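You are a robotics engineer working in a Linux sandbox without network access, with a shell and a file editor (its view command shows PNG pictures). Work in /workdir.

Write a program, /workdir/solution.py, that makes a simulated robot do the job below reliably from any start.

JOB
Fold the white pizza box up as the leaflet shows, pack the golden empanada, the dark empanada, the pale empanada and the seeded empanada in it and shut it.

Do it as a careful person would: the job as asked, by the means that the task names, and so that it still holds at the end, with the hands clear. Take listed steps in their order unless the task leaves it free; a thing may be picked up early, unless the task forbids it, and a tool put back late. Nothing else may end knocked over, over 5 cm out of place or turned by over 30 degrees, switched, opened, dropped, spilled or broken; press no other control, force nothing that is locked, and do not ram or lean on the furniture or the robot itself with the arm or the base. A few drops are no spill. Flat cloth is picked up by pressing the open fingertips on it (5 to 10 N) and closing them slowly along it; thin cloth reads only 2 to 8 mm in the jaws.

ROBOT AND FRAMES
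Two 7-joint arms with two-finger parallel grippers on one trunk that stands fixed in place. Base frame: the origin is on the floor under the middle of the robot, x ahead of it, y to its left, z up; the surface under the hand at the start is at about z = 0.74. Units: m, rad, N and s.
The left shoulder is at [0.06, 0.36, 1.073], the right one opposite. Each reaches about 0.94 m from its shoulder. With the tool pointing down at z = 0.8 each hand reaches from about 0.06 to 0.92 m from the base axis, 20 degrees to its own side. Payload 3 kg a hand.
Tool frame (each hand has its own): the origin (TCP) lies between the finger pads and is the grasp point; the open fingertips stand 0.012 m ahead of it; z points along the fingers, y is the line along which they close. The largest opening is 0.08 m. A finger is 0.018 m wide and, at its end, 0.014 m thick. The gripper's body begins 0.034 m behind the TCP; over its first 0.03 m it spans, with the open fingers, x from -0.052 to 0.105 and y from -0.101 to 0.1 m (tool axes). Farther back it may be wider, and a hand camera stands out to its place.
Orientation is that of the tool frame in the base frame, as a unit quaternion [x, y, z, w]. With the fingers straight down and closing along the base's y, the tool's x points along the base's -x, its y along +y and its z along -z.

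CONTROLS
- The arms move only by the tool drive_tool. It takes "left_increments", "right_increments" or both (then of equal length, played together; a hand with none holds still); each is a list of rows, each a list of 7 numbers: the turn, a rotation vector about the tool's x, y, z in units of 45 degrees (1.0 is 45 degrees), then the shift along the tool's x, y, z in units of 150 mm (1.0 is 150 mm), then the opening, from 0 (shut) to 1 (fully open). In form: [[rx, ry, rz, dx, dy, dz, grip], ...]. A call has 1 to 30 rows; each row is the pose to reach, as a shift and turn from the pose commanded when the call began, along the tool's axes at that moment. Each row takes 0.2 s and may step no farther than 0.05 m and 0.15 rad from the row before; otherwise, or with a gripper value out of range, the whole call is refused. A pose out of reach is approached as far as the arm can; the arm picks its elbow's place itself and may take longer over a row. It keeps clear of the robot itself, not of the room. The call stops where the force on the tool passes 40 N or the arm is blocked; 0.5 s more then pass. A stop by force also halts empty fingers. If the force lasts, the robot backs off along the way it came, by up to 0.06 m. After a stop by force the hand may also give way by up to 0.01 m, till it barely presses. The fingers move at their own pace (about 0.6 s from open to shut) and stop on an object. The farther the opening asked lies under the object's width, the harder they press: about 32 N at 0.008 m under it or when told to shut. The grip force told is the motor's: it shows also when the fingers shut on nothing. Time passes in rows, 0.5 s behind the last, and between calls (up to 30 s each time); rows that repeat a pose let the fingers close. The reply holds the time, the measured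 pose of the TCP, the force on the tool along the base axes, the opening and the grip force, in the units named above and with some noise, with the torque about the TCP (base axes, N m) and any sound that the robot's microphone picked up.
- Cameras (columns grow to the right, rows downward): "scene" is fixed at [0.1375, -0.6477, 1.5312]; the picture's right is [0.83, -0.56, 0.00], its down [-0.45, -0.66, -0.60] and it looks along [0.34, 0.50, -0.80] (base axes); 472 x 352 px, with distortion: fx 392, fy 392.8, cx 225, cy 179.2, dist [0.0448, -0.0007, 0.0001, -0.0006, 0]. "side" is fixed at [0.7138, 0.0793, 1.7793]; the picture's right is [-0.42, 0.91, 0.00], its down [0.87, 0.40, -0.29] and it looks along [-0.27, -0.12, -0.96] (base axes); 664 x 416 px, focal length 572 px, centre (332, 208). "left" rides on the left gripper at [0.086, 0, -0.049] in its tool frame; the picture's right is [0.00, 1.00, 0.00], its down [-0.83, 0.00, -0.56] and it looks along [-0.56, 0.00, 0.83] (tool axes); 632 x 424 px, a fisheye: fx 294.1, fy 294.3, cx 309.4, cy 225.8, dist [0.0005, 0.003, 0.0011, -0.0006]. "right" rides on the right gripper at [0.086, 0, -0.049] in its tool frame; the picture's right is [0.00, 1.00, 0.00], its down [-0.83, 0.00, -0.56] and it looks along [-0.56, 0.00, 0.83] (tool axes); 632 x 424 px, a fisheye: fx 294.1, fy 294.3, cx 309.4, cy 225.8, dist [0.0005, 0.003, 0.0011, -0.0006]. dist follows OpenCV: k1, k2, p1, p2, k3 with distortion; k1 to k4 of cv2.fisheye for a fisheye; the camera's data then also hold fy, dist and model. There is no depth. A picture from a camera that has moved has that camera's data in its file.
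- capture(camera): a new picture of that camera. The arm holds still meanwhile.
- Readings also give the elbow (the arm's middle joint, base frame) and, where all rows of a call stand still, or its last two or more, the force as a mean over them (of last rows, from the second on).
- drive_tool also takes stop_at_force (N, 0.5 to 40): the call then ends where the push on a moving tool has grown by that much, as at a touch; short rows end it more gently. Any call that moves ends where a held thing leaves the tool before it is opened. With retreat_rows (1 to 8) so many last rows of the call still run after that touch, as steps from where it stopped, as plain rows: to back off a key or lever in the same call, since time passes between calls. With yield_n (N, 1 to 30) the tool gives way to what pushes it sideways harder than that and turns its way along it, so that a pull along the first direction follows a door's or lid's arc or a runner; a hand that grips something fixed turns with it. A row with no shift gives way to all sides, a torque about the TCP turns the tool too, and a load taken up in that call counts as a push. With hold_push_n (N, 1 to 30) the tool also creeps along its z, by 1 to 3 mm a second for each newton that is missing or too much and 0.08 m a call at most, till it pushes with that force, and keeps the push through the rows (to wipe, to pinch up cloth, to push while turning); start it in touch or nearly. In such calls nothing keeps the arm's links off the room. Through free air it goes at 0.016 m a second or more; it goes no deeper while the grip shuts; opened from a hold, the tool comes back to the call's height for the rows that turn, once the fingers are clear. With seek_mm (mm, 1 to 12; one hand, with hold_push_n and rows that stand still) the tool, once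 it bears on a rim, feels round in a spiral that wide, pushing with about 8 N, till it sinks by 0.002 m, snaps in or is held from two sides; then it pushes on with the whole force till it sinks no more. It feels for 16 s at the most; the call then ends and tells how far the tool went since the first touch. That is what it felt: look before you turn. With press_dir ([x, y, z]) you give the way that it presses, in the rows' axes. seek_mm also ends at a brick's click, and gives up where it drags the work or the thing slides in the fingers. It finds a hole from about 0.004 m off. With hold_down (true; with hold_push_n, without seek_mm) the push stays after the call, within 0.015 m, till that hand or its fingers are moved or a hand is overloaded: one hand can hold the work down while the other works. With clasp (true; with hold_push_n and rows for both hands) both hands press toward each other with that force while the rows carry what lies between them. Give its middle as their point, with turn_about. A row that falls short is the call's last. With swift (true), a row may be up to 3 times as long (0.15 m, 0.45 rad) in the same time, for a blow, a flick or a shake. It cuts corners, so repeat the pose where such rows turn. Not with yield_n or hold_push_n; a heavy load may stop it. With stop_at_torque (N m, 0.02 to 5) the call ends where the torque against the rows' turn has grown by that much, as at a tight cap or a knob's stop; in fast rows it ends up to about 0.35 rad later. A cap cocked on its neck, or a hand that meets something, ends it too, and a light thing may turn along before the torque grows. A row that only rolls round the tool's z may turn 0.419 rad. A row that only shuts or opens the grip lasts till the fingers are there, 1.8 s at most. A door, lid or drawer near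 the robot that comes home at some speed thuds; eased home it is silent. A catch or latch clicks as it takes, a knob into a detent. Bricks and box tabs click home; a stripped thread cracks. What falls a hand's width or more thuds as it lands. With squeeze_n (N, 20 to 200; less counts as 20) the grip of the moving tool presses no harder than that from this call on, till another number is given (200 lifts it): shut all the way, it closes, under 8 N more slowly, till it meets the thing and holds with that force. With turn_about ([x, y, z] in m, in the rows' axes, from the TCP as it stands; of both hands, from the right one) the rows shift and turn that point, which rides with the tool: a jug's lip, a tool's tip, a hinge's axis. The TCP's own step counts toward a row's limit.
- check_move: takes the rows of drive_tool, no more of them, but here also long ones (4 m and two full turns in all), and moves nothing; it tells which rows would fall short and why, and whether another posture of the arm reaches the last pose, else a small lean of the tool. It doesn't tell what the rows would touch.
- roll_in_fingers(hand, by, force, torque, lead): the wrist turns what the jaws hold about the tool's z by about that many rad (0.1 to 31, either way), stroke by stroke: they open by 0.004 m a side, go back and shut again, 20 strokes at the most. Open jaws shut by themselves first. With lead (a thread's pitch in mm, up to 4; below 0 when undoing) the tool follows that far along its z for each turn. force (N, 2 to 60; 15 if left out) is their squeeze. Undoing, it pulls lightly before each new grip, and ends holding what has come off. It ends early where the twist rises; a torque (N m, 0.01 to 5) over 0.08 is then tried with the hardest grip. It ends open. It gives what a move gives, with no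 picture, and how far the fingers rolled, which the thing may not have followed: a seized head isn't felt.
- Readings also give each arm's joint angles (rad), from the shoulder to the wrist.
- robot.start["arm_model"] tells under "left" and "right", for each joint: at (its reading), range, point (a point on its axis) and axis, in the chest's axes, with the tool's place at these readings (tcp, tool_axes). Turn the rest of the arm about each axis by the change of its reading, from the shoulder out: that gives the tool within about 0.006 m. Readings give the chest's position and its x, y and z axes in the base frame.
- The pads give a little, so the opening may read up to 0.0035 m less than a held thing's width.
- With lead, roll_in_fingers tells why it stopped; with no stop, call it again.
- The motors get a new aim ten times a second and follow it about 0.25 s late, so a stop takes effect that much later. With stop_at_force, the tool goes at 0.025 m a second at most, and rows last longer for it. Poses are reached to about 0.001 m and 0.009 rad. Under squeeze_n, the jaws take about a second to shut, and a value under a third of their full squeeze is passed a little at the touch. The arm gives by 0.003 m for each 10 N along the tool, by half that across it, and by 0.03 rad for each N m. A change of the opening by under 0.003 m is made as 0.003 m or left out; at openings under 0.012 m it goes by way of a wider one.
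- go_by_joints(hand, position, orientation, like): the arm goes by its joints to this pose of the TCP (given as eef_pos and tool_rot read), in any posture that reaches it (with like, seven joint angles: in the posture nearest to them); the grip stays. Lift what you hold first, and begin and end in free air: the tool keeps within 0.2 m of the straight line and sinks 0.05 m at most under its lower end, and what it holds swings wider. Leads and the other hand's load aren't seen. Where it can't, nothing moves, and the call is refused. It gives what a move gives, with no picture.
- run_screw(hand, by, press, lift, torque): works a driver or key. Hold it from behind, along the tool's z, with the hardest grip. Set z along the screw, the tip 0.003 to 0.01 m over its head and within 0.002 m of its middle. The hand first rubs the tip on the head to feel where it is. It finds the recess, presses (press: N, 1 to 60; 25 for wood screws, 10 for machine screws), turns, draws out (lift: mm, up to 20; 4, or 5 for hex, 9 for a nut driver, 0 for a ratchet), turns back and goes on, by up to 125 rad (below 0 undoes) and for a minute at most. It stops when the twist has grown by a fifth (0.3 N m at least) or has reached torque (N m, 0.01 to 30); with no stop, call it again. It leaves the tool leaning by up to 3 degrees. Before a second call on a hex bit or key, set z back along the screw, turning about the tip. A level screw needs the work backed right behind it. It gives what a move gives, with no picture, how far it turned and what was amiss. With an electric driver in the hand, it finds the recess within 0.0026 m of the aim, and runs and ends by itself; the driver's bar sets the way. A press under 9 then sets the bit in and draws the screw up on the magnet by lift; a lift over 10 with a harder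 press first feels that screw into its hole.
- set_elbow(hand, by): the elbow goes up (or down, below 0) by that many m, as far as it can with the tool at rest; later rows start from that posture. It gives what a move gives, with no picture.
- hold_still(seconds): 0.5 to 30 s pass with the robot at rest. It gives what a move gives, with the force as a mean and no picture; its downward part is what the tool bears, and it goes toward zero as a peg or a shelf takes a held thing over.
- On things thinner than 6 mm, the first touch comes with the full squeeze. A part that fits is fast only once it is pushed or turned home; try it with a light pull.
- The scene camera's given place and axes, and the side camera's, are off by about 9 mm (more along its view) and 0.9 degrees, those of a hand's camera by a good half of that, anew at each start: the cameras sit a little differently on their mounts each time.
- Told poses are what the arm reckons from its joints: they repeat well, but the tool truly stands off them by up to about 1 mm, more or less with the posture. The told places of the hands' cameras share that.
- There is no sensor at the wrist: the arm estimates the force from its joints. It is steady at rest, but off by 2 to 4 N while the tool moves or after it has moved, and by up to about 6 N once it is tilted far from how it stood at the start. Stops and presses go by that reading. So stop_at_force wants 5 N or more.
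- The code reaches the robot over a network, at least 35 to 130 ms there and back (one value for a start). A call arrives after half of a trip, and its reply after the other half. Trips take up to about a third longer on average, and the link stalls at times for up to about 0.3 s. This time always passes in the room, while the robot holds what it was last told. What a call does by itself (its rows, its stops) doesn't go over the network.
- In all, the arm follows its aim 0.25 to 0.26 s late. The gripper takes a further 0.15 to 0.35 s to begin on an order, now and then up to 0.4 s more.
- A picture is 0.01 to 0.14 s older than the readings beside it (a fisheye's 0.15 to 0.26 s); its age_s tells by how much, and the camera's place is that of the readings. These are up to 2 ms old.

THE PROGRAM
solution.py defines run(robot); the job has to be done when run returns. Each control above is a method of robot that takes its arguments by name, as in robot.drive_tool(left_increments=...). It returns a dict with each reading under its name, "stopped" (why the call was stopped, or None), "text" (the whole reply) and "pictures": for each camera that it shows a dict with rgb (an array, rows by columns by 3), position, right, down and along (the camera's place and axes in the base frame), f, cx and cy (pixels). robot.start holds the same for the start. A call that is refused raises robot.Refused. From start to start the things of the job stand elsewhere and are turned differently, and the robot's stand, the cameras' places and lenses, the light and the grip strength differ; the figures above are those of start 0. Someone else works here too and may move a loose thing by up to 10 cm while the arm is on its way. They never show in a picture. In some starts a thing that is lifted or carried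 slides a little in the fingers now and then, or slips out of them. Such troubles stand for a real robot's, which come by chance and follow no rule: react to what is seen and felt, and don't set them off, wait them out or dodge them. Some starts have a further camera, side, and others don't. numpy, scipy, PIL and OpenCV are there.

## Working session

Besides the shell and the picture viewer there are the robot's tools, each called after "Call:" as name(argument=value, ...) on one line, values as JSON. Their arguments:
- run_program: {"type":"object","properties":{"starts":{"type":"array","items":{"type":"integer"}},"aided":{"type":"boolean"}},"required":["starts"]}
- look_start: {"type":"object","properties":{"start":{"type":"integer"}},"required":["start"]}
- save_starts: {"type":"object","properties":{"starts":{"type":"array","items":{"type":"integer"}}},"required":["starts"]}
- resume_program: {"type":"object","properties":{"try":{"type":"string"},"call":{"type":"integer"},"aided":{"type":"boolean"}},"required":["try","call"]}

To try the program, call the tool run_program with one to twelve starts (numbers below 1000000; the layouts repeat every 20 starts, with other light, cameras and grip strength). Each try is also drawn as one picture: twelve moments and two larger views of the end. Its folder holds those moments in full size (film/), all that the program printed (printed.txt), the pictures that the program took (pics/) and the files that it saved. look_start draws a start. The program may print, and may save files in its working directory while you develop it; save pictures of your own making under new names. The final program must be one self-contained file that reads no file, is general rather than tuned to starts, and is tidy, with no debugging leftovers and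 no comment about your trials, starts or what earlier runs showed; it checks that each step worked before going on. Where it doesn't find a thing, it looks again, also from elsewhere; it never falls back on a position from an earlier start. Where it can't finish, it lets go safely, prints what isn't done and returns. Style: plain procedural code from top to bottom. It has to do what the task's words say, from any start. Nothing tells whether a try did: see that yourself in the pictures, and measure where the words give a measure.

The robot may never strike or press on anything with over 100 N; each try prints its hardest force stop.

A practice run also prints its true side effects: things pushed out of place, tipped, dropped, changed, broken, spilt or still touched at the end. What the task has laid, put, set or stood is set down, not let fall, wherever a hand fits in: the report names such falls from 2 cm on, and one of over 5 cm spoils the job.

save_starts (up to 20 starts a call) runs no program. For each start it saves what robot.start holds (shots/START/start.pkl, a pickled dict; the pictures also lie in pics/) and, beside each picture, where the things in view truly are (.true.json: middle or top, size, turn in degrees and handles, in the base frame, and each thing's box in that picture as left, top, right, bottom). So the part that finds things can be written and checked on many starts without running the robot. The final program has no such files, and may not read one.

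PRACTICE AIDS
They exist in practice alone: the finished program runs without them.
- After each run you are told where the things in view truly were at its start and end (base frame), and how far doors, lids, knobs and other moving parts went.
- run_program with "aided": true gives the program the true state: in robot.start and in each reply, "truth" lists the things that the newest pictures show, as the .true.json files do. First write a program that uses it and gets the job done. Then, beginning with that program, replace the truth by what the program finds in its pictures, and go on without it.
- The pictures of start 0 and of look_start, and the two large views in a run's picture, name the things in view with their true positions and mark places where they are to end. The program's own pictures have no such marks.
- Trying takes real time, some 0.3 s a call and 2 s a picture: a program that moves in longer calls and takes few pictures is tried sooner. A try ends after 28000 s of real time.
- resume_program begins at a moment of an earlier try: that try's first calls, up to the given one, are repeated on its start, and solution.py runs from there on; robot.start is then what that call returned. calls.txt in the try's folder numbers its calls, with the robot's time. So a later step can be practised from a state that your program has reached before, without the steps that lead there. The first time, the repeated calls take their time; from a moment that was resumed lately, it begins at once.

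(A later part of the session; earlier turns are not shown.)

Call:
run_program(starts=[64,66,67,68,69,70,71,72,74,75,76,77], aided=true)

```text
start 64: the program ran to its end; ended at 1189 s after 669 calls; force stops 0; side effects: baked empanada was dropped, not set down; dark empanada was let fall 7 cm into its place; seeded empanada was let fall 5 cm into its place; picture: runs/080_start64/film.png
truly, at the start (base frame, m): white pizza box middle [0.442, 0.016, 0.741], turned -167.0 degrees; golden empanada middle [0.386, 0.367, 0.767], turned 69.0 degrees; white pizza box inside top [0.442, 0.014, 0.743], turned -167.0 degrees; dark empanada middle [0.463, 0.345, 0.767], turned 76.0 degrees; pale empanada middle [0.423, 0.482, 0.767], turned 78.0 degrees; seeded empanada middle [0.499, 0.457, 0.767], turned 71.0 degrees; white pizza box left side middle [0.566, 0.044, 0.741], turned to 0.0 degrees (shut 90.0, open 0.0); white pizza box front wall middle [0.416, 0.13, 0.741], turned to -0.0 degrees (shut 90.0, open 0.0); white pizza box left front ear middle [0.54, 0.158, 0.741], turned to -0.0 degrees (shut 90.0, open 0.0); white pizza box back wall middle [0.468, -0.098, 0.741], turned to -0.0 degrees (shut 90.0, open 0.0); white pizza box wall top middle [0.41, 0.159, 0.741], turned to -0.0 degrees (shut 90.0, open 0.0); white pizza box left back ear middle [0.592, -0.07, 0.741], turned to 0.0 degrees (shut 90.0, open 0.0); white pizza box inner wall middle [0.404, 0.186, 0.741], turned to -0.0 degrees (shut 90.0, open 0.0); white pizza box right side middle [0.318, -0.012, 0.741], turned to 0.0 degrees (shut 90.0, open 0.0); serving board middle [0.445, 0.411, 0.747], turned -17.0 degrees; white pizza box right front ear middle [0.292, 0.103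, 0.741], turned to -0.0 degrees (shut 90.0, open 0.0)
truly, at the end (base frame, m): white pizza box middle [0.503, -0.084, 0.741], turned -176.0 degrees; golden empanada middle [0.548, -0.118, 0.756], turned -179.0 degrees; white pizza box inside top [0.503, -0.085, 0.743], turned -176.0 degrees; dark empanada middle [0.462, -0.105, 0.756], turned 2.0 degrees; pale empanada middle [0.545, -0.05, 0.756], turned -174.0 degrees; seeded empanada middle [0.554, -0.091, 0.775], turned -175.0 degrees; white pizza box lid flap middle [0.523, -0.354, 0.886], turned to 74.4 degrees (shut 90.0, open 0.0); serving board middle [0.445, 0.411, 0.747], turned -17.0 degrees; white pizza box right lid wing middle [0.421, -0.288, 0.837], turned to 91.1 degrees (shut 90.0, open 0.0); white pizza box lid middle [0.518, -0.289, 0.818], turned to -0.4 degrees (shut 90.0, open 0.0); white pizza box left lid wing middle [0.614, -0.274, 0.837], turned to 90.3 degrees (shut 90.0, open 0.0); white pizza box wall top middle [0.496, 0.005, 0.793], turned to 80.2 degrees (shut 90.0, open 0.0)
truly, parts that move: white pizza box left side turns from 90 (shut) to 0 (open) degrees: 0 at the start, 0 to 147.8 on the way, 89 at the end; white pizza box front wall turns from 90 (shut) to 0 (open) degrees: -0 at the start, -0 to 90.9 on the way, 89.5 at the end; white pizza box left front ear turns from 90 (shut) to 0 (open) degrees: -0 at the start, -32.3 to 141.2 on the way, 89.6 at the end; white pizza box back wall turns from 90 (shut) to 0 (open) degrees: -0 at the start, -0.6 to 34.3 on the way, 34.1 at the end; white pizza box wall top turns from 90 (shut) to 0 (open) degrees: -0 at the start, -0 to 97.9 on the way, 80.2 at the end; white pizza box left back ear turns from 90 (shut) to 0 (open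) degrees: 0 at the start, -32.2 to 149.1 on the way, 85.2 at the end; white pizza box inner wall turns from 90 (shut) to 0 (open) degrees: -0 at the start, -0 to 107.7 on the way, 98.9 at the end; white pizza box right side turns from 90 (shut) to 0 (open) degrees: 0 at the start, 0 to 146.8 on the way, 89.8 at the end
Given up, as an empanada is not to be found. Not done: packing, shutting the lid.

start 66: the program ran to its end; ended at 1268 s after 718 calls; force stops 1, the hardest at 40 N; side effects: none; picture: runs/080_start66/film.png
truly, at the start (base frame, m): white pizza box middle [0.429, -0.177, 0.741], turned 170.0 degrees; golden empanada middle [0.42, 0.296, 0.767], turned -25.0 degrees; white pizza box inside top [0.428, -0.178, 0.743], turned 170.0 degrees; dark empanada middle [0.393, 0.221, 0.767], turned -18.0 degrees; pale empanada middle [0.533, 0.252, 0.767], turned -16.0 degrees; seeded empanada middle [0.503, 0.178, 0.767], turned -23.0 degrees; serving board middle [0.461, 0.234, 0.747], turned -111.0 degrees; leaflet middle [0.812, -0.162, 0.873], turned -104.0 degrees; white pizza box left side middle [0.554, -0.2, 0.741], turned to 0.0 degrees (shut 90.0, open 0.0); white pizza box left back ear middle [0.532, -0.315, 0.741], turned to 0.0 degrees (shut 90.0, open 0.0); white pizza box left front ear middle [0.575, -0.084, 0.741], turned to -0.0 degrees (shut 90.0, open 0.0); white pizza box back wall middle [0.407, -0.292, 0.741], turned to -0.0 degrees (shut 90.0, open 0.0); white pizza box front wall middle [0.45, -0.061, 0.741], turned to -0.0 degrees (shut 90.0, open 0.0); white pizza box left lid wing middle [0.501, -0.427, 0.741], turned to 0.0 degrees (shut 90.0, open 0.0); white pizza box wall top middle [0.455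, -0.033, 0.741], turned to -0.0 degrees (shut 90.0, open 0.0); white pizza box inner wall middle [0.461, -0.005, 0.741], turned to -0.0 degrees (shut 90.0, open 0.0)
truly, at the end (base frame, m): white pizza box middle [0.493, -0.074, 0.741], turned -176.0 degrees; golden empanada middle [0.541, -0.108, 0.756], turned -180.0 degrees; white pizza box inside top [0.494, -0.075, 0.743], turned -176.0 degrees; dark empanada middle [0.453, -0.114, 0.756], turned 2.0 degrees; pale empanada middle [0.536, -0.039, 0.756], turned -176.0 degrees; seeded empanada middle [0.447, -0.046, 0.756], turned 5.0 degrees; serving board middle [0.461, 0.234, 0.747], turned -111.0 degrees; white pizza box lid middle [0.494, -0.081, 0.789], turned to 94.5 degrees (shut 90.0, open 0.0); white pizza box wall top middle [0.487, 0.015, 0.793], turned to 81.9 degrees (shut 90.0, open 0.0); white pizza box right lid wing middle [0.397, -0.085, 0.769], turned to 91.2 degrees (shut 90.0, open 0.0); white pizza box right side middle [0.392, -0.081, 0.767], turned to 89.7 degrees (shut 90.0, open 0.0); white pizza box right front ear middle [0.415, 0.009, 0.767], turned to 89.6 degrees (shut 90.0, open 0.0); white pizza box right back ear middle [0.427, -0.167, 0.767], turned to 89.5 degrees (shut 90.0, open 0.0); white pizza box inner wall middle [0.487, 0.011, 0.768], turned to 97.2 degrees (shut 90.0, open 0.0); white pizza box lid flap middle [0.488, 0.006, 0.765], turned to 85.3 degrees (shut 90.0, open 0.0); white pizza box front wall middle [0.487, 0.018, 0.767], turned to 89.5 degrees (shut 90.0, open 0.0)
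truly, parts that move: white pizza box left side turns from 90 (shut) to 0 (open) degrees: 0 at the start, 0 to 149.3 on the way, 89.6 at the end; white pizza box left back ear turns from 90 (shut) to 0 (open) degrees: 0 at the start, -38.6 to 147 on the way, 89.5 at the end; white pizza box left front ear turns from 90 (shut) to 0 (open) degrees: -0 at the start, -38.6 to 142.4 on the way, 89.6 at the end; white pizza box back wall turns from 90 (shut) to 0 (open) degrees: -0 at the start, -0.4 to 90.5 on the way, 87.7 at the end; white pizza box front wall turns from 90 (shut) to 0 (open) degrees: -0 at the start, -0 to 90.8 on the way, 89.5 at the end; white pizza box left lid wing turns from 90 (shut) to 0 (open) degrees: 0 at the start, 0 to 156.5 on the way, 90.3 at the end; white pizza box wall top turns from 90 (shut) to 0 (open) degrees: -0 at the start, -0 to 97.9 on the way, 81.9 at the end; white pizza box inner wall turns from 90 (shut) to 0 (open) degrees: -0 at the start, -0 to 109.5 on the way, 97.2 at the end

start 67: the program ran to its end; ended at 1188 s after 660 calls; force stops 0; side effects: none; picture: runs/080_start67/film.png
truly, at the start (base frame, m): white pizza box middle [0.409, -0.141, 0.741], turned -172.0 degrees; golden empanada middle [0.391, 0.314, 0.767], turned -25.0 degrees; white pizza box inside top [0.409, -0.142, 0.743], turned -172.0 degrees; dark empanada middle [0.364, 0.239, 0.767], turned -18.0 degrees; pale empanada middle [0.504, 0.27, 0.767], turned -16.0 degrees; seeded empanada middle [0.474, 0.196, 0.767], turned -23.0 degrees; serving board middle [0.431, 0.252, 0.747], turned -111.0 degrees; white pizza box left side middle [0.534, -0.123, 0.741], turned to 0.0 degrees (shut 90.0, open 0.0);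 leaflet middle [0.79, -0.022, 0.873], turned -83.0 degrees; white pizza box left front ear middle [0.518, -0.006, 0.741], turned to -0.0 degrees (shut 90.0, open 0.0); white pizza box left back ear middle [0.551, -0.238, 0.741], turned to 0.0 degrees (shut 90.0, open 0.0); white pizza box front wall middle [0.392, -0.025, 0.741], turned to -0.0 degrees (shut 90.0, open 0.0); white pizza box back wall middle [0.425, -0.257, 0.741], turned to -0.0 degrees (shut 90.0, open 0.0); white pizza box wall top middle [0.388, 0.004, 0.741], turned to -0.0 degrees (shut 90.0, open 0.0); white pizza box inner wall middle [0.384, 0.032, 0.741], turned to 0.0 degrees (shut 90.0, open 0.0); white pizza box left lid wing middle [0.557, -0.354, 0.741], turned to 0.0 degrees (shut 90.0, open 0.0)
truly, at the end (base frame, m): white pizza box middle [0.502, -0.081, 0.741], turned -176.0 degrees; golden empanada middle [0.555, -0.116, 0.756], turned -175.0 degrees; white pizza box inside top [0.502, -0.083, 0.743], turned -176.0 degrees; dark empanada middle [0.458, -0.121, 0.756], turned 4.0 degrees; pale empanada middle [0.551, -0.047, 0.756], turned -177.0 degrees; seeded empanada middle [0.453, -0.053, 0.756], turned 3.0 degrees; serving board middle [0.431, 0.252, 0.747], turned -111.0 degrees; white pizza box lid middle [0.502, -0.088, 0.789], turned to 94.5 degrees (shut 90.0, open 0.0); white pizza box wall top middle [0.496, 0.007, 0.793], turned to 80.7 degrees (shut 90.0, open 0.0); white pizza box right lid wing middle [0.406, -0.092, 0.769], turned to 90.8 degrees (shut 90.0, open 0.0); white pizza box right side middle [0.4, -0.087, 0.767], turned to 89.7 degrees (shut 90.0, open 0.0); white pizza box right front ear middle [0.424, 0.003, 0.767], turned to 89.6 degrees (shut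 90.0, open 0.0); white pizza box right back ear middle [0.435, -0.174, 0.767], turned to 89.5 degrees (shut 90.0, open 0.0); white pizza box inner wall middle [0.497, 0.004, 0.769], turned to 98.4 degrees (shut 90.0, open 0.0); white pizza box lid flap middle [0.497, -0.001, 0.765], turned to 85.3 degrees (shut 90.0, open 0.0); white pizza box front wall middle [0.496, 0.011, 0.767], turned to 89.5 degrees (shut 90.0, open 0.0)
truly, parts that move: white pizza box left side turns from 90 (shut) to 0 (open) degrees: 0 at the start, 0 to 147.7 on the way, 89.6 at the end; white pizza box left front ear turns from 90 (shut) to 0 (open) degrees: -0 at the start, -31.8 to 142.2 on the way, 89.6 at the end; white pizza box left back ear turns from 90 (shut) to 0 (open) degrees: 0 at the start, -31.7 to 148.9 on the way, 89.6 at the end; white pizza box front wall turns from 90 (shut) to 0 (open) degrees: -0 at the start, -0 to 91.2 on the way, 89.5 at the end; white pizza box back wall turns from 90 (shut) to 0 (open) degrees: -0 at the start, -0.5 to 90.5 on the way, 87.7 at the end; white pizza box wall top turns from 90 (shut) to 0 (open) degrees: -0 at the start, -0 to 97.9 on the way, 80.7 at the end; white pizza box inner wall turns from 90 (shut) to 0 (open) degrees: 0 at the start, 0 to 108.5 on the way, 98.4 at the end; white pizza box left lid wing turns from 90 (shut) to 0 (open) degrees: 0 at the start, 0 to 156.2 on the way, 90.1 at the end

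start 68: the program ran to its end; ended at 1208 s after 639 calls; force stops 0; side effects: none; picture: runs/080_start68/film.png
truly, at the start (base frame, m): white pizza box middle [0.622, 0.034, 0.741], turned 173.0 degrees; golden empanada middle [0.635, 0.464, 0.767], turned -92.0 degrees; white pizza box inside top [0.622, 0.033, 0.743], turned 173.0 degrees; dark empanada middle [0.555, 0.46, 0.767], turned -85.0 degrees; pale empanada middle [0.638, 0.343, 0.767], turned -83.0 degrees; seeded empanada middle [0.558, 0.342, 0.767], turned -90.0 degrees; white pizza box back wall middle [0.608, -0.082, 0.741], turned to -0.0 degrees (shut 90.0, open 0.0); white pizza box front wall middle [0.636, 0.151, 0.741], turned to -0.0 degrees (shut 90.0, open 0.0); white pizza box right side middle [0.496, 0.049, 0.741], turned to 0.0 degrees (shut 90.0, open 0.0); white pizza box left side middle [0.749, 0.019, 0.741], turned to 0.0 degrees (shut 90.0, open 0.0); white pizza box wall top middle [0.64, 0.18, 0.741], turned to -0.0 degrees (shut 90.0, open 0.0); white pizza box right back ear middle [0.482, -0.066, 0.741], turned to 0.0 degrees (shut 90.0, open 0.0); white pizza box right front ear middle [0.51, 0.166, 0.741], turned to -0.0 degrees (shut 90.0, open 0.0); white pizza box left back ear middle [0.735, -0.097, 0.741], turned to 0.0 degrees (shut 90.0, open 0.0); white pizza box inner wall middle [0.643, 0.208, 0.741], turned to -0.0 degrees (shut 90.0, open 0.0); white pizza box left front ear middle [0.762, 0.136, 0.741], turned to -0.0 degrees (shut 90.0, open 0.0)
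truly, at the end (base frame, m): white pizza box middle [0.504, -0.083, 0.741], turned -176.0 degrees; golden empanada middle [0.552, -0.117, 0.756], turned 179.0 degrees; white pizza box inside top [0.504, -0.084, 0.743], turned -176.0 degrees; dark empanada middle [0.461, -0.124, 0.756], turned 7.0 degrees; pale empanada middle [0.548, -0.047, 0.756], turned -175.0 degrees; seeded empanada middle [0.457, -0.056, 0.756], turned 3.0 degrees; white pizza box lid middle [0.504, -0.09, 0.79], turned to 94.3 degrees (shut 90.0, open 0.0); white pizza box wall top middle [0.497, 0.006, 0.793], turned to 80.4 degrees (shut 90.0, open 0.0); white pizza box right lid wing middle [0.407, -0.095, 0.769], turned to 88.9 degrees (shut 90.0, open 0.0); white pizza box right side middle [0.402, -0.091, 0.767], turned to 89.7 degrees (shut 90.0, open 0.0); white pizza box right front ear middle [0.425, 0.0, 0.767], turned to 89.6 degrees (shut 90.0, open 0.0); white pizza box right back ear middle [0.438, -0.177, 0.767], turned to 89.5 degrees (shut 90.0, open 0.0); serving board middle [0.594, 0.403, 0.747], turned -178.0 degrees; white pizza box inner wall middle [0.497, 0.002, 0.769], turned to 98.7 degrees (shut 90.0, open 0.0); white pizza box lid flap middle [0.498, -0.003, 0.765], turned to 85.5 degrees (shut 90.0, open 0.0); white pizza box front wall middle [0.497, 0.009, 0.767], turned to 89.5 degrees (shut 90.0, open 0.0)
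truly, parts that move: white pizza box back wall turns from 90 (shut) to 0 (open) degrees: -0 at the start, -0.8 to 90.5 on the way, 87.6 at the end; white pizza box front wall turns from 90 (shut) to 0 (open) degrees: -0 at the start, -0.1 to 90.9 on the way, 89.5 at the end; white pizza box right side turns from 90 (shut) to 0 (open) degrees: 0 at the start, 0 to 146.7 on the way, 89.7 at the end; white pizza box left side turns from 90 (shut) to 0 (open) degrees: 0 at the start, 0 to 146.9 on the way, 89.6 at the end; white pizza box wall top turns from 90 (shut) to 0 (open) degrees: -0 at the start, -0.1 to 97.7 on the way, 80.4 at the end; white pizza box right back ear turns from 90 (shut) to 0 (open) degrees: 0 at the start, -27.9 to 147.4 on the way, 89.5 at the end; white pizza box right front ear turns from 90 (shut) to 0 (open) degrees: -0 at the start, -27.9 to 142.5 on the way, 89.6 at the end; white pizza box left back ear turns from 90 (shut) to 0 (open) degrees: 0 at the start, -28 to 149.6 on the way, 89.5 at the end

start 69: the program ran to its end; ended at 1255 s after 668 calls; force stops 0; side effects: none; picture: runs/080_start69/film.png
truly, at the start (base frame, m): white pizza box middle [0.634, -0.238, 0.742], turned 162.0 degrees; golden empanada middle [0.71, 0.08, 0.767], turned 179.0 degrees; white pizza box inside top [0.633, -0.24, 0.743], turned 162.0 degrees; dark empanada middle [0.705, 0.16, 0.767], turned -174.0 degrees; pale empanada middle [0.589, 0.075, 0.767], turned -172.0 degrees; seeded empanada middle [0.586, 0.155, 0.767], turned -179.0 degrees; white pizza box right side middle [0.513, -0.199, 0.742], turned to -0.0 degrees (shut 90.0, open 0.0); white pizza box right back ear middle [0.478, -0.311, 0.742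], turned to 0.0 degrees (shut 90.0, open 0.0); serving board middle [0.648, 0.12, 0.747], turned 93.0 degrees; white pizza box back wall middle [0.598, -0.35, 0.742], turned to -0.0 degrees (shut 90.0, open 0.0); white pizza box right front ear middle [0.549, -0.088, 0.742], turned to -0.0 degrees (shut 90.0, open 0.0); white pizza box right lid wing middle [0.452, -0.424, 0.742], turned to 0.0 degrees (shut 90.0, open 0.0); white pizza box front wall middle [0.67, -0.126, 0.742], turned to -0.0 degrees (shut 90.0, open 0.0); white pizza box lid middle [0.564, -0.457, 0.741], turned to 0.0 degrees (shut 90.0, open 0.0); white pizza box wall top middle [0.678, -0.099, 0.741], turned to 0.0 degrees (shut 90.0, open 0.0); white pizza box inner wall middle [0.687, -0.072, 0.741], turned to 0.0 degrees (shut 90.0, open 0.0)
truly, at the end (base frame, m): white pizza box middle [0.502, -0.082, 0.741], turned -176.0 degrees; golden empanada middle [0.55, -0.116, 0.756], turned -177.0 degrees; white pizza box inside top [0.502, -0.083, 0.743], turned -176.0 degrees; dark empanada middle [0.459, -0.122, 0.756], turned 5.0 degrees; pale empanada middle [0.546, -0.047, 0.756], turned -173.0 degrees; seeded empanada middle [0.454, -0.052, 0.756], turned 4.0 degrees; white pizza box lid middle [0.502, -0.089, 0.789], turned to 94.5 degrees (shut 90.0, open 0.0); white pizza box wall top middle [0.496, 0.007, 0.793], turned to 81.1 degrees (shut 90.0, open 0.0); white pizza box right lid wing middle [0.406, -0.092, 0.769], turned to 91.3 degrees (shut 90.0, open 0.0); white pizza box right side middle [0.401, -0.088, 0.767], turned to 90.0 degrees (shut 90.0, open 0.0); white pizza box right back ear middle [0.435, -0.175, 0.767], turned to 89.5 degrees (shut 90.0, open 0.0); white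 pizza box inner wall middle [0.497, 0.003, 0.768], turned to 98.0 degrees (shut 90.0, open 0.0); white pizza box lid flap middle [0.497, -0.002, 0.765], turned to 85.3 degrees (shut 90.0, open 0.0); white pizza box front wall middle [0.496, 0.01, 0.767], turned to 89.5 degrees (shut 90.0, open 0.0); white pizza box back wall middle [0.508, -0.174, 0.767], turned to 87.7 degrees (shut 90.0, open 0.0); white pizza box left lid wing middle [0.599, -0.08, 0.769], turned to 89.9 degrees (shut 90.0, open 0.0)
truly, parts that move: white pizza box right side turns from 90 (shut) to 0 (open) degrees: -0 at the start, -0 to 148.4 on the way, 90 at the end; white pizza box right back ear turns from 90 (shut) to 0 (open) degrees: 0 at the start, -34.8 to 149.2 on the way, 89.5 at the end; white pizza box back wall turns from 90 (shut) to 0 (open) degrees: -0 at the start, -0.9 to 90.5 on the way, 87.7 at the end; white pizza box right front ear turns from 90 (shut) to 0 (open) degrees: -0 at the start, -34.9 to 145.2 on the way, 89.6 at the end; white pizza box right lid wing turns from 90 (shut) to 0 (open) degrees: 0 at the start, 0 to 154.1 on the way, 91.3 at the end; white pizza box front wall turns from 90 (shut) to 0 (open) degrees: -0 at the start, -0.1 to 90.9 on the way, 89.5 at the end; white pizza box lid turns from 90 (shut) to 0 (open) degrees: 0 at the start, -1.6 to 94.5 on the way, 94.5 at the end; white pizza box wall top turns from 90 (shut) to 0 (open) degrees: 0 at the start, 0 to 97.9 on the way, 81.1 at the end

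start 70: the program ran to its end; ended at 1314 s after 701 calls; force stops 0; side effects: none; picture: runs/080_start70/film.png
truly, at the start (base frame, m): white pizza box middle [0.563, -0.309, 0.741], turned 153.0 degrees; golden empanada middle [0.558, 0.167, 0.767], turned 12.0 degrees; white pizza box inside top [0.562, -0.31, 0.743], turned 153.0 degrees; dark empanada middle [0.582, 0.09, 0.767], turned 19.0 degrees; pale empanada middle [0.676, 0.199, 0.767], turned 21.0 degrees; seeded empanada middle [0.696, 0.121, 0.767], turned 14.0 degrees; white pizza box front wall middle [0.617, -0.205, 0.741], turned to -0.0 degrees (shut 90.0, open 0.0); white pizza box wall top middle [0.63, -0.179, 0.741], turned to -0.0 degrees (shut 90.0, open 0.0); white pizza box right front ear middle [0.504, -0.146, 0.741], turned to -0.0 degrees (shut 90.0, open 0.0); white pizza box inner wall middle [0.643, -0.154, 0.741], turned to -0.0 degrees (shut 90.0, open 0.0); white pizza box right side middle [0.45, -0.25, 0.741], turned to 0.0 degrees (shut 90.0, open 0.0); white pizza box left front ear middle [0.729, -0.263, 0.741], turned to -0.0 degrees (shut 90.0, open 0.0); serving board middle [0.628, 0.141, 0.747], turned -74.0 degrees; white pizza box left side middle [0.675, -0.367, 0.741], turned to 0.0 degrees (shut 90.0, open 0.0); leaflet middle [0.855, -0.25, 0.873], turned -102.0 degrees; white pizza box back wall middle [0.508, -0.413, 0.741], turned to -0.0 degrees (shut 90.0, open 0.0)
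truly, at the end (base frame, m): white pizza box middle [0.501, -0.093, 0.741], turned -176.0 degrees; golden empanada middle [0.544, -0.129, 0.756], turned 178.0 degrees; white pizza box inside top [0.501, -0.095, 0.743], turned -176.0 degrees; dark empanada middle [0.466, -0.132, 0.756], turned 3.0 degrees; pale empanada middle [0.548, -0.059, 0.756], turned -177.0 degrees; seeded empanada middle [0.454, -0.064, 0.756], turned -1.0 degrees; white pizza box lid middle [0.501, -0.101, 0.789], turned to 94.5 degrees (shut 90.0, open 0.0); white pizza box wall top middle [0.494, -0.005, 0.793], turned to 81.3 degrees (shut 90.0, open 0.0); white pizza box right lid wing middle [0.405, -0.105, 0.769], turned to 92.0 degrees (shut 90.0, open 0.0); white pizza box right side middle [0.399, -0.101, 0.767], turned to 89.9 degrees (shut 90.0, open 0.0); white pizza box right front ear middle [0.422, -0.011, 0.767], turned to 89.6 degrees (shut 90.0, open 0.0); white pizza box right back ear middle [0.434, -0.187, 0.767], turned to 89.5 degrees (shut 90.0, open 0.0); white pizza box inner wall middle [0.494, -0.009, 0.768], turned to 97.8 degrees (shut 90.0, open 0.0); white pizza box lid flap middle [0.495, -0.014, 0.765], turned to 85.3 degrees (shut 90.0, open 0.0); white pizza box front wall middle [0.494, -0.002, 0.767], turned to 89.5 degrees (shut 90.0, open 0.0); white pizza box back wall middle [0.508, -0.186, 0.767], turned to 87.7 degrees (shut 90.0, open 0.0)
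truly, parts that move: white pizza box front wall turns from 90 (shut) to 0 (open) degrees: -0 at the start, -0 to 90.6 on the way, 89.5 at the end; white pizza box wall top turns from 90 (shut) to 0 (open) degrees: -0 at the start, -0 to 97.9 on the way, 81.3 at the end; white pizza box right front ear turns from 90 (shut) to 0 (open) degrees: -0 at the start, -31.9 to 144.4 on the way, 89.6 at the end; white pizza box inner wall turns from 90 (shut) to 0 (open) degrees: -0 at the start, -0 to 109.8 on the way, 97.8 at the end; white pizza box right side turns from 90 (shut) to 0 (open) degrees: 0 at the start, 0 to 147.7 on the way, 89.9 at the end; white pizza box left front ear turns from 90 (shut) to 0 (open) degrees: -0 at the start, -27.9 to 144.1 on the way, 89.6 at the end; white pizza box left side turns from 90 (shut) to 0 (open) degrees: 0 at the start, 0 to 146.7 on the way, 89.6 at the end; white pizza box back wall turns from 90 (shut) to 0 (open) degrees: -0 at the start, -0.6 to 90.5 on the way, 87.7 at the end

start 71: the program ran to its end; ended at 1266 s after 706 calls; force stops 2, the hardest at 40 N; side effects: none; picture: runs/080_start71/film.png
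truly, at the start (base frame, m): white pizza box middle [0.493, -0.208, 0.741], turned 148.0 degrees; golden empanada middle [0.558, 0.062, 0.767], turned 128.0 degrees; white pizza box inside top [0.492, -0.209, 0.743], turned 148.0 degrees; dark empanada middle [0.616, 0.117, 0.767], turned 135.0 degrees; pale empanada middle [0.477, 0.152, 0.767], turned 137.0 degrees; seeded empanada middle [0.537, 0.205, 0.767], turned 130.0 degrees; white pizza box left side middle [0.601, -0.275, 0.741], turned to 0.0 degrees (shut 90.0, open 0.0); white pizza box left front ear middle [0.663, -0.175, 0.741], turned to -0.0 degrees (shut 90.0, open 0.0); white pizza box front wall middle [0.555, -0.108, 0.741], turned to -0.0 degrees (shut 90.0, open 0.0); white pizza box wall top middle [0.57, -0.084, 0.741], turned to -0.0 degrees (shut 90.0, open 0.0); leaflet middle [0.871, -0.171, 0.873], turned -95.0 degrees; white pizza box inner wall middle [0.585, -0.06, 0.741], turned to -0.0 degrees (shut 90.0, open 0.0); white pizza box left back ear middle [0.539, -0.374, 0.741], turned to 0.0 degrees (shut 90.0, open 0.0); serving board middle [0.55, 0.135, 0.747], turned 42.0 degrees; white pizza box back wall middle [0.431, -0.308, 0.741], turned to -0.0 degrees (shut 90.0, open 0.0); white pizza box right side middle [0.385, -0.141, 0.741], turned to 0.0 degrees (shut 90.0, open 0.0)
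truly, at the end (base frame, m): white pizza box middle [0.504, -0.131, 0.741], turned -178.0 degrees; golden empanada middle [0.549, -0.167, 0.756], turned 179.0 degrees; white pizza box inside top [0.504, -0.133, 0.743], turned -178.0 degrees; dark empanada middle [0.461, -0.17, 0.756], turned 5.0 degrees; pale empanada middle [0.546, -0.098, 0.756], turned -177.0 degrees; seeded empanada middle [0.461, -0.101, 0.756], turned -3.0 degrees; white pizza box lid middle [0.504, -0.138, 0.789], turned to 94.4 degrees (shut 90.0, open 0.0); white pizza box wall top middle [0.5, -0.043, 0.793], turned to 80.9 degrees (shut 90.0, open 0.0); white pizza box right lid wing middle [0.407, -0.139, 0.769], turned to 90.7 degrees (shut 90.0, open 0.0); white pizza box right side middle [0.402, -0.135, 0.767], turned to 89.6 degrees (shut 90.0, open 0.0); white pizza box right front ear middle [0.428, -0.045, 0.767], turned to 89.6 degrees (shut 90.0, open 0.0); white pizza box right back ear middle [0.434, -0.222, 0.767], turned to 89.5 degrees (shut 90.0, open 0.0); white pizza box inner wall middle [0.501, -0.046, 0.769], turned to 98.2 degrees (shut 90.0, open 0.0); white pizza box lid flap middle [0.501, -0.051, 0.765], turned to 85.3 degrees (shut 90.0, open 0.0); white pizza box front wall middle [0.5, -0.039, 0.767], turned to 89.5 degrees (shut 90.0, open 0.0); white pizza box back wall middle [0.507, -0.224, 0.767], turned to 87.7 degrees (shut 90.0, open 0.0)
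truly, parts that move: white pizza box left side turns from 90 (shut) to 0 (open) degrees: 0 at the start, 0 to 147.8 on the way, 89.6 at the end; white pizza box left front ear turns from 90 (shut) to 0 (open) degrees: -0 at the start, -32.1 to 144 on the way, 89.6 at the end; white pizza box front wall turns from 90 (shut) to 0 (open) degrees: -0 at the start, -0 to 91.1 on the way, 89.5 at the end; white pizza box wall top turns from 90 (shut) to 0 (open) degrees: -0 at the start, -0 to 97.6 on the way, 80.9 at the end; white pizza box inner wall turns from 90 (shut) to 0 (open) degrees: -0 at the start, -0 to 109.5 on the way, 98.2 at the end; white pizza box left back ear turns from 90 (shut) to 0 (open) degrees: 0 at the start, -32.1 to 147.8 on the way, 89.6 at the end; white pizza box back wall turns from 90 (shut) to 0 (open) degrees: -0 at the start, -0.4 to 90.5 on the way, 87.7 at the end; white pizza box right side turns from 90 (shut) to 0 (open) degrees: 0 at the start, 0 to 146.8 on the way, 89.6 at the end

start 72: the program ran to its end; ended at 1269 s after 680 calls; force stops 0; side effects: none; picture: runs/080_start72/film.png
truly, at the start (base frame, m): white pizza box middle [0.387, -0.203, 0.741], turned -177.0 degrees; golden empanada middle [0.463, 0.184, 0.767], turned -44.0 degrees; white pizza box inside top [0.387, -0.204, 0.743], turned -177.0 degrees; dark empanada middle [0.413, 0.122, 0.767], turned -37.0 degrees; pale empanada middle [0.556, 0.105, 0.767], turned -35.0 degrees; seeded empanada middle [0.503, 0.045, 0.767], turned -42.0 degrees; white pizza box left side middle [0.514, -0.196, 0.741], turned to 0.0 degrees (shut 90.0, open 0.0); leaflet middle [0.759, -0.308, 0.873], turned -102.0 degrees; white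 pizza box left back ear middle [0.52, -0.312, 0.741], turned to 0.0 degrees (shut 90.0, open 0.0); serving board middle [0.481, 0.113, 0.747], turned -130.0 degrees; white pizza box left front ear middle [0.508, -0.078, 0.741], turned to -0.0 degrees (shut 90.0, open 0.0); white pizza box back wall middle [0.394, -0.32, 0.741], turned to -0.0 degrees (shut 90.0, open 0.0); white pizza box left lid wing middle [0.517, -0.429, 0.741], turned to 0.0 degrees (shut 90.0, open 0.0); white pizza box front wall middle [0.381, -0.086, 0.741], turned to -0.0 degrees (shut 90.0, open 0.0); white pizza box lid middle [0.4, -0.432, 0.741], turned to 0.0 degrees (shut 90.0, open 0.0); white pizza box wall top middle [0.379, -0.057, 0.741], turned to -0.0 degrees (shut 90.0, open 0.0)
truly, at the end (base frame, m): white pizza box middle [0.463, -0.155, 0.741], turned -178.0 degrees; golden empanada middle [0.511, -0.192, 0.756], turned 178.0 degrees; white pizza box inside top [0.463, -0.157, 0.743], turned -178.0 degrees; dark empanada middle [0.418, -0.195, 0.756], turned 1.0 degrees; pale empanada middle [0.51, -0.123, 0.756], turned -177.0 degrees; seeded empanada middle [0.415, -0.127, 0.756], turned 2.0 degrees; white pizza box lid middle [0.463, -0.162, 0.789], turned to 94.5 degrees (shut 90.0, open 0.0); white pizza box wall top middle [0.46, -0.067, 0.793], turned to 80.9 degrees (shut 90.0, open 0.0); white pizza box right lid wing middle [0.367, -0.163, 0.769], turned to 91.2 degrees (shut 90.0, open 0.0); white pizza box right side middle [0.361, -0.159, 0.767], turned to 89.7 degrees (shut 90.0, open 0.0); white pizza box right back ear middle [0.393, -0.246, 0.767], turned to 89.5 degrees (shut 90.0, open 0.0); white pizza box right front ear middle [0.387, -0.07,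 0.767], turned to 89.6 degrees (shut 90.0, open 0.0); white pizza box inner wall middle [0.46, -0.071, 0.769], turned to 98.2 degrees (shut 90.0, open 0.0); white pizza box lid flap middle [0.46, -0.075, 0.765], turned to 85.3 degrees (shut 90.0, open 0.0); white pizza box back wall middle [0.467, -0.248, 0.767], turned to 87.7 degrees (shut 90.0, open 0.0); white pizza box front wall middle [0.46, -0.064, 0.767], turned to 89.5 degrees (shut 90.0, open 0.0)
truly, parts that move: white pizza box left side turns from 90 (shut) to 0 (open) degrees: 0 at the start, 0 to 147.8 on the way, 89.6 at the end; white pizza box left back ear turns from 90 (shut) to 0 (open) degrees: 0 at the start, -32.2 to 147.8 on the way, 89.7 at the end; white pizza box left front ear turns from 90 (shut) to 0 (open) degrees: -0 at the start, -32.2 to 144.1 on the way, 89.6 at the end; white pizza box back wall turns from 90 (shut) to 0 (open) degrees: -0 at the start, -0.3 to 90.5 on the way, 87.7 at the end; white pizza box left lid wing turns from 90 (shut) to 0 (open) degrees: 0 at the start, 0 to 155.9 on the way, 90.1 at the end; white pizza box front wall turns from 90 (shut) to 0 (open) degrees: -0 at the start, -0 to 90.5 on the way, 89.5 at the end; white pizza box lid turns from 90 (shut) to 0 (open) degrees: 0 at the start, -1.5 to 94.5 on the way, 94.5 at the end; white pizza box wall top turns from 90 (shut) to 0 (open) degrees: -0 at the start, -0 to 98.2 on the way, 80.9 at the end

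start 74: the program ran to its end; ended at 1238 s after 667 calls; force stops 0; side effects: none; picture: runs/080_start74/film.png
truly, at the start (base frame, m): white pizza box middle [0.554, -0.168, 0.741], turned 161.0 degrees; golden empanada middle [0.417, 0.132, 0.767], turned 70.0 degrees; white pizza box inside top [0.553, -0.17, 0.743], turned 161.0 degrees; dark empanada middle [0.495, 0.111, 0.767], turned 77.0 degrees; pale empanada middle [0.451, 0.248, 0.767], turned 79.0 degrees; seeded empanada middle [0.528, 0.225, 0.767], turned 72.0 degrees; white pizza box right side middle [0.433, -0.128, 0.741], turned to 0.0 degrees (shut 90.0, open 0.0); white pizza box right back ear middle [0.396, -0.238, 0.741], turned to 0.0 degrees (shut 90.0, open 0.0); white pizza box back wall middle [0.516, -0.279, 0.741], turned to -0.0 degrees (shut 90.0, open 0.0); white pizza box right front ear middle [0.471, -0.016, 0.741], turned to -0.0 degrees (shut 90.0, open 0.0); white pizza box front wall middle [0.591, -0.057, 0.741], turned to -0.0 degrees (shut 90.0, open 0.0); white pizza box wall top middle [0.6, -0.03, 0.741], turned to -0.0 degrees (shut 90.0, open 0.0); white pizza box left side middle [0.674, -0.209, 0.741], turned to 0.0 degrees (shut 90.0, open 0.0); white pizza box right lid wing middle [0.369, -0.351, 0.741], turned to 0.0 degrees (shut 90.0, open 0.0); white pizza box lid middle [0.481, -0.385, 0.741], turned to 0.0 degrees (shut 90.0, open 0.0); white pizza box left back ear middle [0.637, -0.319, 0.741], turned to 0.0 degrees (shut 90.0, open 0.0)
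truly, at the end (base frame, m): white pizza box middle [0.505, -0.094, 0.741], turned -176.0 degrees; golden empanada middle [0.556, -0.128, 0.756], turned -174.0 degrees; white pizza box inside top [0.505, -0.095, 0.743], turned -176.0 degrees; dark empanada middle [0.458, -0.134, 0.756], turned 4.0 degrees; pale empanada middle [0.551, -0.06, 0.756], turned -177.0 degrees; seeded empanada middle [0.454, -0.066, 0.756], turned 0.0 degrees; white pizza box lid middle [0.505, -0.1, 0.789], turned to 94.1 degrees (shut 90.0, open 0.0); white pizza box wall top middle [0.499, -0.005, 0.793], turned to 81.4 degrees (shut 90.0, open 0.0); white pizza box right lid wing middle [0.408, -0.104, 0.769], turned to 90.9 degrees (shut 90.0, open 0.0); white pizza box right side middle [0.403, -0.1, 0.767], turned to 90.1 degrees (shut 90.0, open 0.0); serving board middle [0.475, 0.177, 0.747], turned -16.0 degrees; white pizza box right back ear middle [0.438, -0.187, 0.767], turned to 89.5 degrees (shut 90.0, open 0.0); white pizza box right front ear middle [0.427, -0.01, 0.767], turned to 89.6 degrees (shut 90.0, open 0.0); white pizza box inner wall middle [0.499, -0.009, 0.768], turned to 97.7 degrees (shut 90.0, open 0.0); white pizza box lid flap middle [0.499, -0.014, 0.765], turned to 85.7 degrees (shut 90.0, open 0.0); white pizza box front wall middle [0.498, -0.002, 0.767], turned to 89.5 degrees (shut 90.0, open 0.0)
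truly, parts that move: white pizza box right side turns from 90 (shut) to 0 (open) degrees: 0 at the start, 0 to 146.7 on the way, 90.1 at the end; white pizza box right back ear turns from 90 (shut) to 0 (open) degrees: 0 at the start, -27.9 to 148.2 on the way, 89.5 at the end; white pizza box back wall turns from 90 (shut) to 0 (open) degrees: -0 at the start, -0.5 to 90.5 on the way, 88 at the end; white pizza box right front ear turns from 90 (shut) to 0 (open) degrees: -0 at the start, -27.9 to 144.3 on the way, 89.6 at the end; white pizza box front wall turns from 90 (shut) to 0 (open) degrees: -0 at the start, -0 to 90.6 on the way, 89.5 at the end; white pizza box wall top turns from 90 (shut) to 0 (open) degrees: -0 at the start, -0.2 to 97.8 on the way, 81.4 at the end; white pizza box left side turns from 90 (shut) to 0 (open) degrees: 0 at the start, 0 to 147.5 on the way, 89.6 at the end; white pizza box right lid wing turns from 90 (shut) to 0 (open) degrees: 0 at the start, 0 to 153.4 on the way, 90.9 at the end

start 75: the program ran to its end; ended at 1213 s after 672 calls; force stops 0; side effects: none; picture: runs/080_start75/film.png
truly, at the start (base frame, m): white pizza box middle [0.495, -0.256, 0.741], turned 166.0 degrees; golden empanada middle [0.452, 0.111, 0.767], turned 99.0 degrees; white pizza box inside top [0.494, -0.258, 0.743], turned 166.0 degrees; dark empanada middle [0.53, 0.13, 0.767], turned 106.0 degrees; pale empanada middle [0.426, 0.23, 0.767], turned 108.0 degrees; seeded empanada middle [0.505, 0.246, 0.767], turned 101.0 degrees; white pizza box left side middle [0.618, -0.286, 0.741], turned to 0.0 degrees (shut 90.0, open 0.0); white pizza box left back ear middle [0.59, -0.399, 0.741], turned to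 0.0 degrees (shut 90.0, open 0.0); white pizza box back wall middle [0.467, -0.37, 0.741], turned to -0.0 degrees (shut 90.0, open 0.0); leaflet middle [0.814, -0.262, 0.873], turned -75.0 degrees; serving board middle [0.481, 0.179, 0.747], turned 13.0 degrees; white pizza box left front ear middle [0.646, -0.172, 0.741], turned to -0.0 degrees (shut 90.0, open 0.0); white pizza box front wall middle [0.523, -0.142, 0.741], turned to -0.0 degrees (shut 90.0, open 0.0); white pizza box wall top middle [0.529, -0.114, 0.741], turned to -0.0 degrees (shut 90.0, open 0.0); white pizza box right side middle [0.371, -0.226, 0.741], turned to 0.0 degrees (shut 90.0, open 0.0); white pizza box left lid wing middle [0.553, -0.51, 0.741], turned to 0.0 degrees (shut 90.0, open 0.0)
truly, at the end (base frame, m): white pizza box middle [0.502, -0.081, 0.741], turned -176.0 degrees; golden empanada middle [0.552, -0.115, 0.756], turned -173.0 degrees; white pizza box inside top [0.502, -0.083, 0.743], turned -176.0 degrees; dark empanada middle [0.46, -0.122, 0.756], turned 5.0 degrees; pale empanada middle [0.546, -0.045, 0.756], turned -177.0 degrees; seeded empanada middle [0.454, -0.053, 0.756], turned 7.0 degrees; white pizza box lid middle [0.503, -0.088, 0.789], turned to 94.5 degrees (shut 90.0, open 0.0); white pizza box wall top middle [0.495, 0.007, 0.793], turned to 79.4 degrees (shut 90.0, open 0.0); white pizza box right lid wing middle [0.406, -0.093, 0.769], turned to 90.3 degrees (shut 90.0, open 0.0); white pizza box right side middle [0.401, -0.089, 0.767], turned to 89.9 degrees (shut 90.0, open 0.0); serving board middle [0.481, 0.179, 0.747], turned 13.0 degrees; white pizza box right front ear middle [0.423, 0.002, 0.767], turned to 89.6 degrees (shut 90.0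, open 0.0); white pizza box right back ear middle [0.436, -0.175, 0.767], turned to 89.5 degrees (shut 90.0, open 0.0); white pizza box inner wall middle [0.496, 0.003, 0.769], turned to 99.7 degrees (shut 90.0, open 0.0); white pizza box lid flap middle [0.496, -0.001, 0.765], turned to 85.3 degrees (shut 90.0, open 0.0); white pizza box front wall middle [0.495, 0.011, 0.767], turned to 89.5 degrees (shut 90.0, open 0.0)
truly, parts that move: white pizza box left side turns from 90 (shut) to 0 (open) degrees: 0 at the start, 0 to 147.2 on the way, 89.6 at the end; white pizza box left back ear turns from 90 (shut) to 0 (open) degrees: 0 at the start, -29.7 to 148.7 on the way, 89.7 at the end; white pizza box back wall turns from 90 (shut) to 0 (open) degrees: -0 at the start, -0.4 to 90.5 on the way, 87.7 at the end; white pizza box left front ear turns from 90 (shut) to 0 (open) degrees: -0 at the start, -29.7 to 141.3 on the way, 89.6 at the end; white pizza box front wall turns from 90 (shut) to 0 (open) degrees: -0 at the start, -0 to 90.7 on the way, 89.5 at the end; white pizza box wall top turns from 90 (shut) to 0 (open) degrees: -0 at the start, -0.1 to 97.9 on the way, 79.4 at the end; white pizza box right side turns from 90 (shut) to 0 (open) degrees: 0 at the start, 0 to 146.8 on the way, 89.9 at the end; white pizza box left lid wing turns from 90 (shut) to 0 (open) degrees: 0 at the start, 0 to 155.2 on the way, 90.4 at the end

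start 76: the program ran to its end; ended at 1248 s after 696 calls; force stops 1, the hardest at 40 N; side effects: none; picture: runs/080_start76/film.png
truly, at the start (base frame, m): white pizza box middle [0.476, -0.249, 0.741], turned 154.0 degrees; golden empanada middle [0.726, 0.209, 0.767], turned -131.0 degrees; white pizza box inside top [0.475, -0.251, 0.743], turned 154.0 degrees; dark empanada middle [0.662, 0.256, 0.767], turned -124.0 degrees; pale empanada middle [0.653, 0.113, 0.767], turned -122.0 degrees; seeded empanada middle [0.59, 0.162, 0.767], turned -129.0 degrees; white pizza box front wall middle [0.528, -0.144, 0.741], turned to -0.0 degrees (shut 90.0, open 0.0); white pizza box wall top middle [0.541, -0.118, 0.741], turned to -0.0 degrees (shut 90.0, open 0.0); white pizza box left side middle [0.59, -0.305, 0.741], turned to 0.0 degrees (shut 90.0, open 0.0); white pizza box left front ear middle [0.642, -0.2, 0.741], turned to -0.0 degrees (shut 90.0, open 0.0); white pizza box inner wall middle [0.553, -0.093, 0.741], turned to -0.0 degrees (shut 90.0, open 0.0); white pizza box right side middle [0.362, -0.193, 0.741], turned to 0.0 degrees (shut 90.0, open 0.0); white pizza box back wall middle [0.424, -0.354, 0.741], turned to -0.0 degrees (shut 90.0, open 0.0); white pizza box right front ear middle [0.414, -0.087, 0.741], turned to -0.0 degrees (shut 90.0, open 0.0); white pizza box left back ear middle [0.538, -0.41, 0.741], turned to 0.0 degrees (shut 90.0, open 0.0); white pizza box right back ear middle [0.31, -0.297, 0.741], turned to 0.0 degrees (shut 90.0, open 0.0)
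truly, at the end (base frame, m): white pizza box middle [0.502, -0.081, 0.741], turned -176.0 degrees; golden empanada middle [0.549, -0.115, 0.756], turned -176.0 degrees; white pizza box inside top [0.502, -0.083, 0.743], turned -176.0 degrees; dark empanada middle [0.46, -0.122, 0.756], turned 4.0 degrees; pale empanada middle [0.546, -0.047, 0.756], turned -177.0 degrees; seeded empanada middle [0.458, -0.053, 0.756], turned 2.0 degrees; white pizza box lid middle [0.502, -0.088, 0.79], turned to 93.8 degrees (shut 90.0, open 0.0); white pizza box wall top middle [0.495, 0.007, 0.793], turned to 81.7 degrees (shut 90.0, open 0.0); white pizza box right lid wing middle [0.406, -0.092, 0.77], turned to 91.1 degrees (shut 90.0, open 0.0); white pizza box right side middle [0.4, -0.088, 0.767], turned to 89.7 degrees (shut 90.0, open 0.0); white pizza box right front ear middle [0.423, 0.002, 0.767], turned to 89.6 degrees (shut 90.0, open 0.0); white pizza box inner wall middle [0.496, 0.004, 0.768], turned to 97.4 degrees (shut 90.0, open 0.0); white pizza box lid flap middle [0.496, -0.001, 0.767], turned to 86.0 degrees (shut 90.0, open 0.0); white pizza box back wall middle [0.508, -0.173, 0.767], turned to 87.6 degrees (shut 90.0, open 0.0); white pizza box front wall middle [0.495, 0.011, 0.767], turned to 89.5 degrees (shut 90.0, open 0.0); white pizza box left lid wing middle [0.599, -0.078, 0.77], turned to 90.3 degrees (shut 90.0, open 0.0)
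truly, parts that move: white pizza box front wall turns from 90 (shut) to 0 (open) degrees: -0 at the start, -0 to 90.9 on the way, 89.5 at the end; white pizza box wall top turns from 90 (shut) to 0 (open) degrees: -0 at the start, -0 to 97.8 on the way, 81.7 at the end; white pizza box left side turns from 90 (shut) to 0 (open) degrees: 0 at the start, 0 to 146.8 on the way, 89.6 at the end; white pizza box left front ear turns from 90 (shut) to 0 (open) degrees: -0 at the start, -28 to 141.5 on the way, 89.6 at the end; white pizza box inner wall turns from 90 (shut) to 0 (open) degrees: -0 at the start, -0 to 108.6 on the way, 97.4 at the end; white pizza box right side turns from 90 (shut) to 0 (open) degrees: 0 at the start, 0 to 146.7 on the way, 89.7 at the end; white pizza box back wall turns from 90 (shut) to 0 (open) degrees: -0 at the start, -0.2 to 90.5 on the way, 87.6 at the end; white pizza box right front ear turns from 90 (shut) to 0 (open) degrees: -0 at the start, -27.9 to 142.8 on the way, 89.6 at the end

start 77: the program ran to its end; ended at 1188 s after 657 calls; force stops 0; side effects: none; picture: runs/080_start77/film.png
truly, at the start (base frame, m): white pizza box middle [0.524, -0.198, 0.741], turned -164.0 degrees; golden empanada middle [0.46, 0.299, 0.767], turned -23.0 degrees; white pizza box inside top [0.525, -0.2, 0.743], turned -164.0 degrees; dark empanada middle [0.436, 0.223, 0.767], turned -16.0 degrees; pale empanada middle [0.575, 0.257, 0.767], turned -14.0 degrees; seeded empanada middle [0.547, 0.183, 0.767], turned -21.0 degrees; serving board middle [0.503, 0.238, 0.747], turned -109.0 degrees; white pizza box back wall middle [0.557, -0.311, 0.741], turned to -0.0 degrees (shut 90.0, open 0.0);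 white pizza box left side middle [0.646, -0.163, 0.741], turned to 0.0 degrees (shut 90.0, open 0.0); white pizza box front wall middle [0.491, -0.086, 0.741], turned to -0.0 degrees (shut 90.0, open 0.0); white pizza box left back ear middle [0.679, -0.275, 0.741], turned to 0.0 degrees (shut 90.0, open 0.0); white pizza box right side middle [0.402, -0.234, 0.741], turned to 0.0 degrees (shut 90.0, open 0.0); white pizza box wall top middle [0.483, -0.058, 0.741], turned to -0.0 degrees (shut 90.0, open 0.0); white pizza box left front ear middle [0.613, -0.05, 0.741], turned to -0.0 degrees (shut 90.0, open 0.0); white pizza box right back ear middle [0.435, -0.346, 0.741], turned to 0.0 degrees (shut 90.0, open 0.0); white pizza box inner wall middle [0.476, -0.031, 0.741], turned to -0.0 degrees (shut 90.0, open 0.0)
truly, at the end (base frame, m): white pizza box middle [0.502, -0.082, 0.741], turned -176.0 degrees; golden empanada middle [0.551, -0.116, 0.756], turned -173.0 degrees; white pizza box inside top [0.502, -0.083, 0.743], turned -176.0 degrees; dark empanada middle [0.46, -0.121, 0.756], turned 1.0 degrees; pale empanada middle [0.546, -0.047, 0.756], turned -178.0 degrees; seeded empanada middle [0.456, -0.053, 0.756], turned -1.0 degrees; white pizza box lid middle [0.502, -0.089, 0.789], turned to 94.4 degrees (shut 90.0, open 0.0); serving board middle [0.503, 0.238, 0.747], turned -109.0 degrees; white pizza box wall top middle [0.496, 0.007, 0.793], turned to 80.9 degrees (shut 90.0, open 0.0); white pizza box right lid wing middle [0.405, -0.092, 0.769], turned to 91.3 degrees (shut 90.0, open 0.0); white pizza box right side middle [0.4, -0.088, 0.767], turned to 89.8 degrees (shut 90.0, open 0.0); white pizza box right front ear middle [0.424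, 0.002, 0.767], turned to 89.6 degrees (shut 90.0, open 0.0); white pizza box inner wall middle [0.496, 0.003, 0.769], turned to 98.2 degrees (shut 90.0, open 0.0); white pizza box lid flap middle [0.497, -0.002, 0.765], turned to 85.4 degrees (shut 90.0, open 0.0); white pizza box front wall middle [0.496, 0.01, 0.767], turned to 89.5 degrees (shut 90.0, open 0.0); white pizza box back wall middle [0.507, -0.174, 0.767], turned to 87.7 degrees (shut 90.0, open 0.0)
truly, parts that move: white pizza box back wall turns from 90 (shut) to 0 (open) degrees: -0 at the start, -0.6 to 90.5 on the way, 87.7 at the end; white pizza box left side turns from 90 (shut) to 0 (open) degrees: 0 at the start, 0 to 147.5 on the way, 89.6 at the end; white pizza box front wall turns from 90 (shut) to 0 (open) degrees: -0 at the start, -0 to 90.9 on the way, 89.5 at the end; white pizza box left back ear turns from 90 (shut) to 0 (open) degrees: 0 at the start, -30.7 to 149.2 on the way, 89.5 at the end; white pizza box right side turns from 90 (shut) to 0 (open) degrees: 0 at the start, 0 to 146.8 on the way, 89.8 at the end; white pizza box wall top turns from 90 (shut) to 0 (open) degrees: -0 at the start, -0 to 98.3 on the way, 80.9 at the end; white pizza box left front ear turns from 90 (shut) to 0 (open) degrees: -0 at the start, -30.8 to 144.1 on the way, 89.6 at the end; white pizza box right back ear turns from 90 (shut) to 0 (open) degrees: 0 at the start, -27.9 to 149.7 on the way, 89.5 at the end
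```

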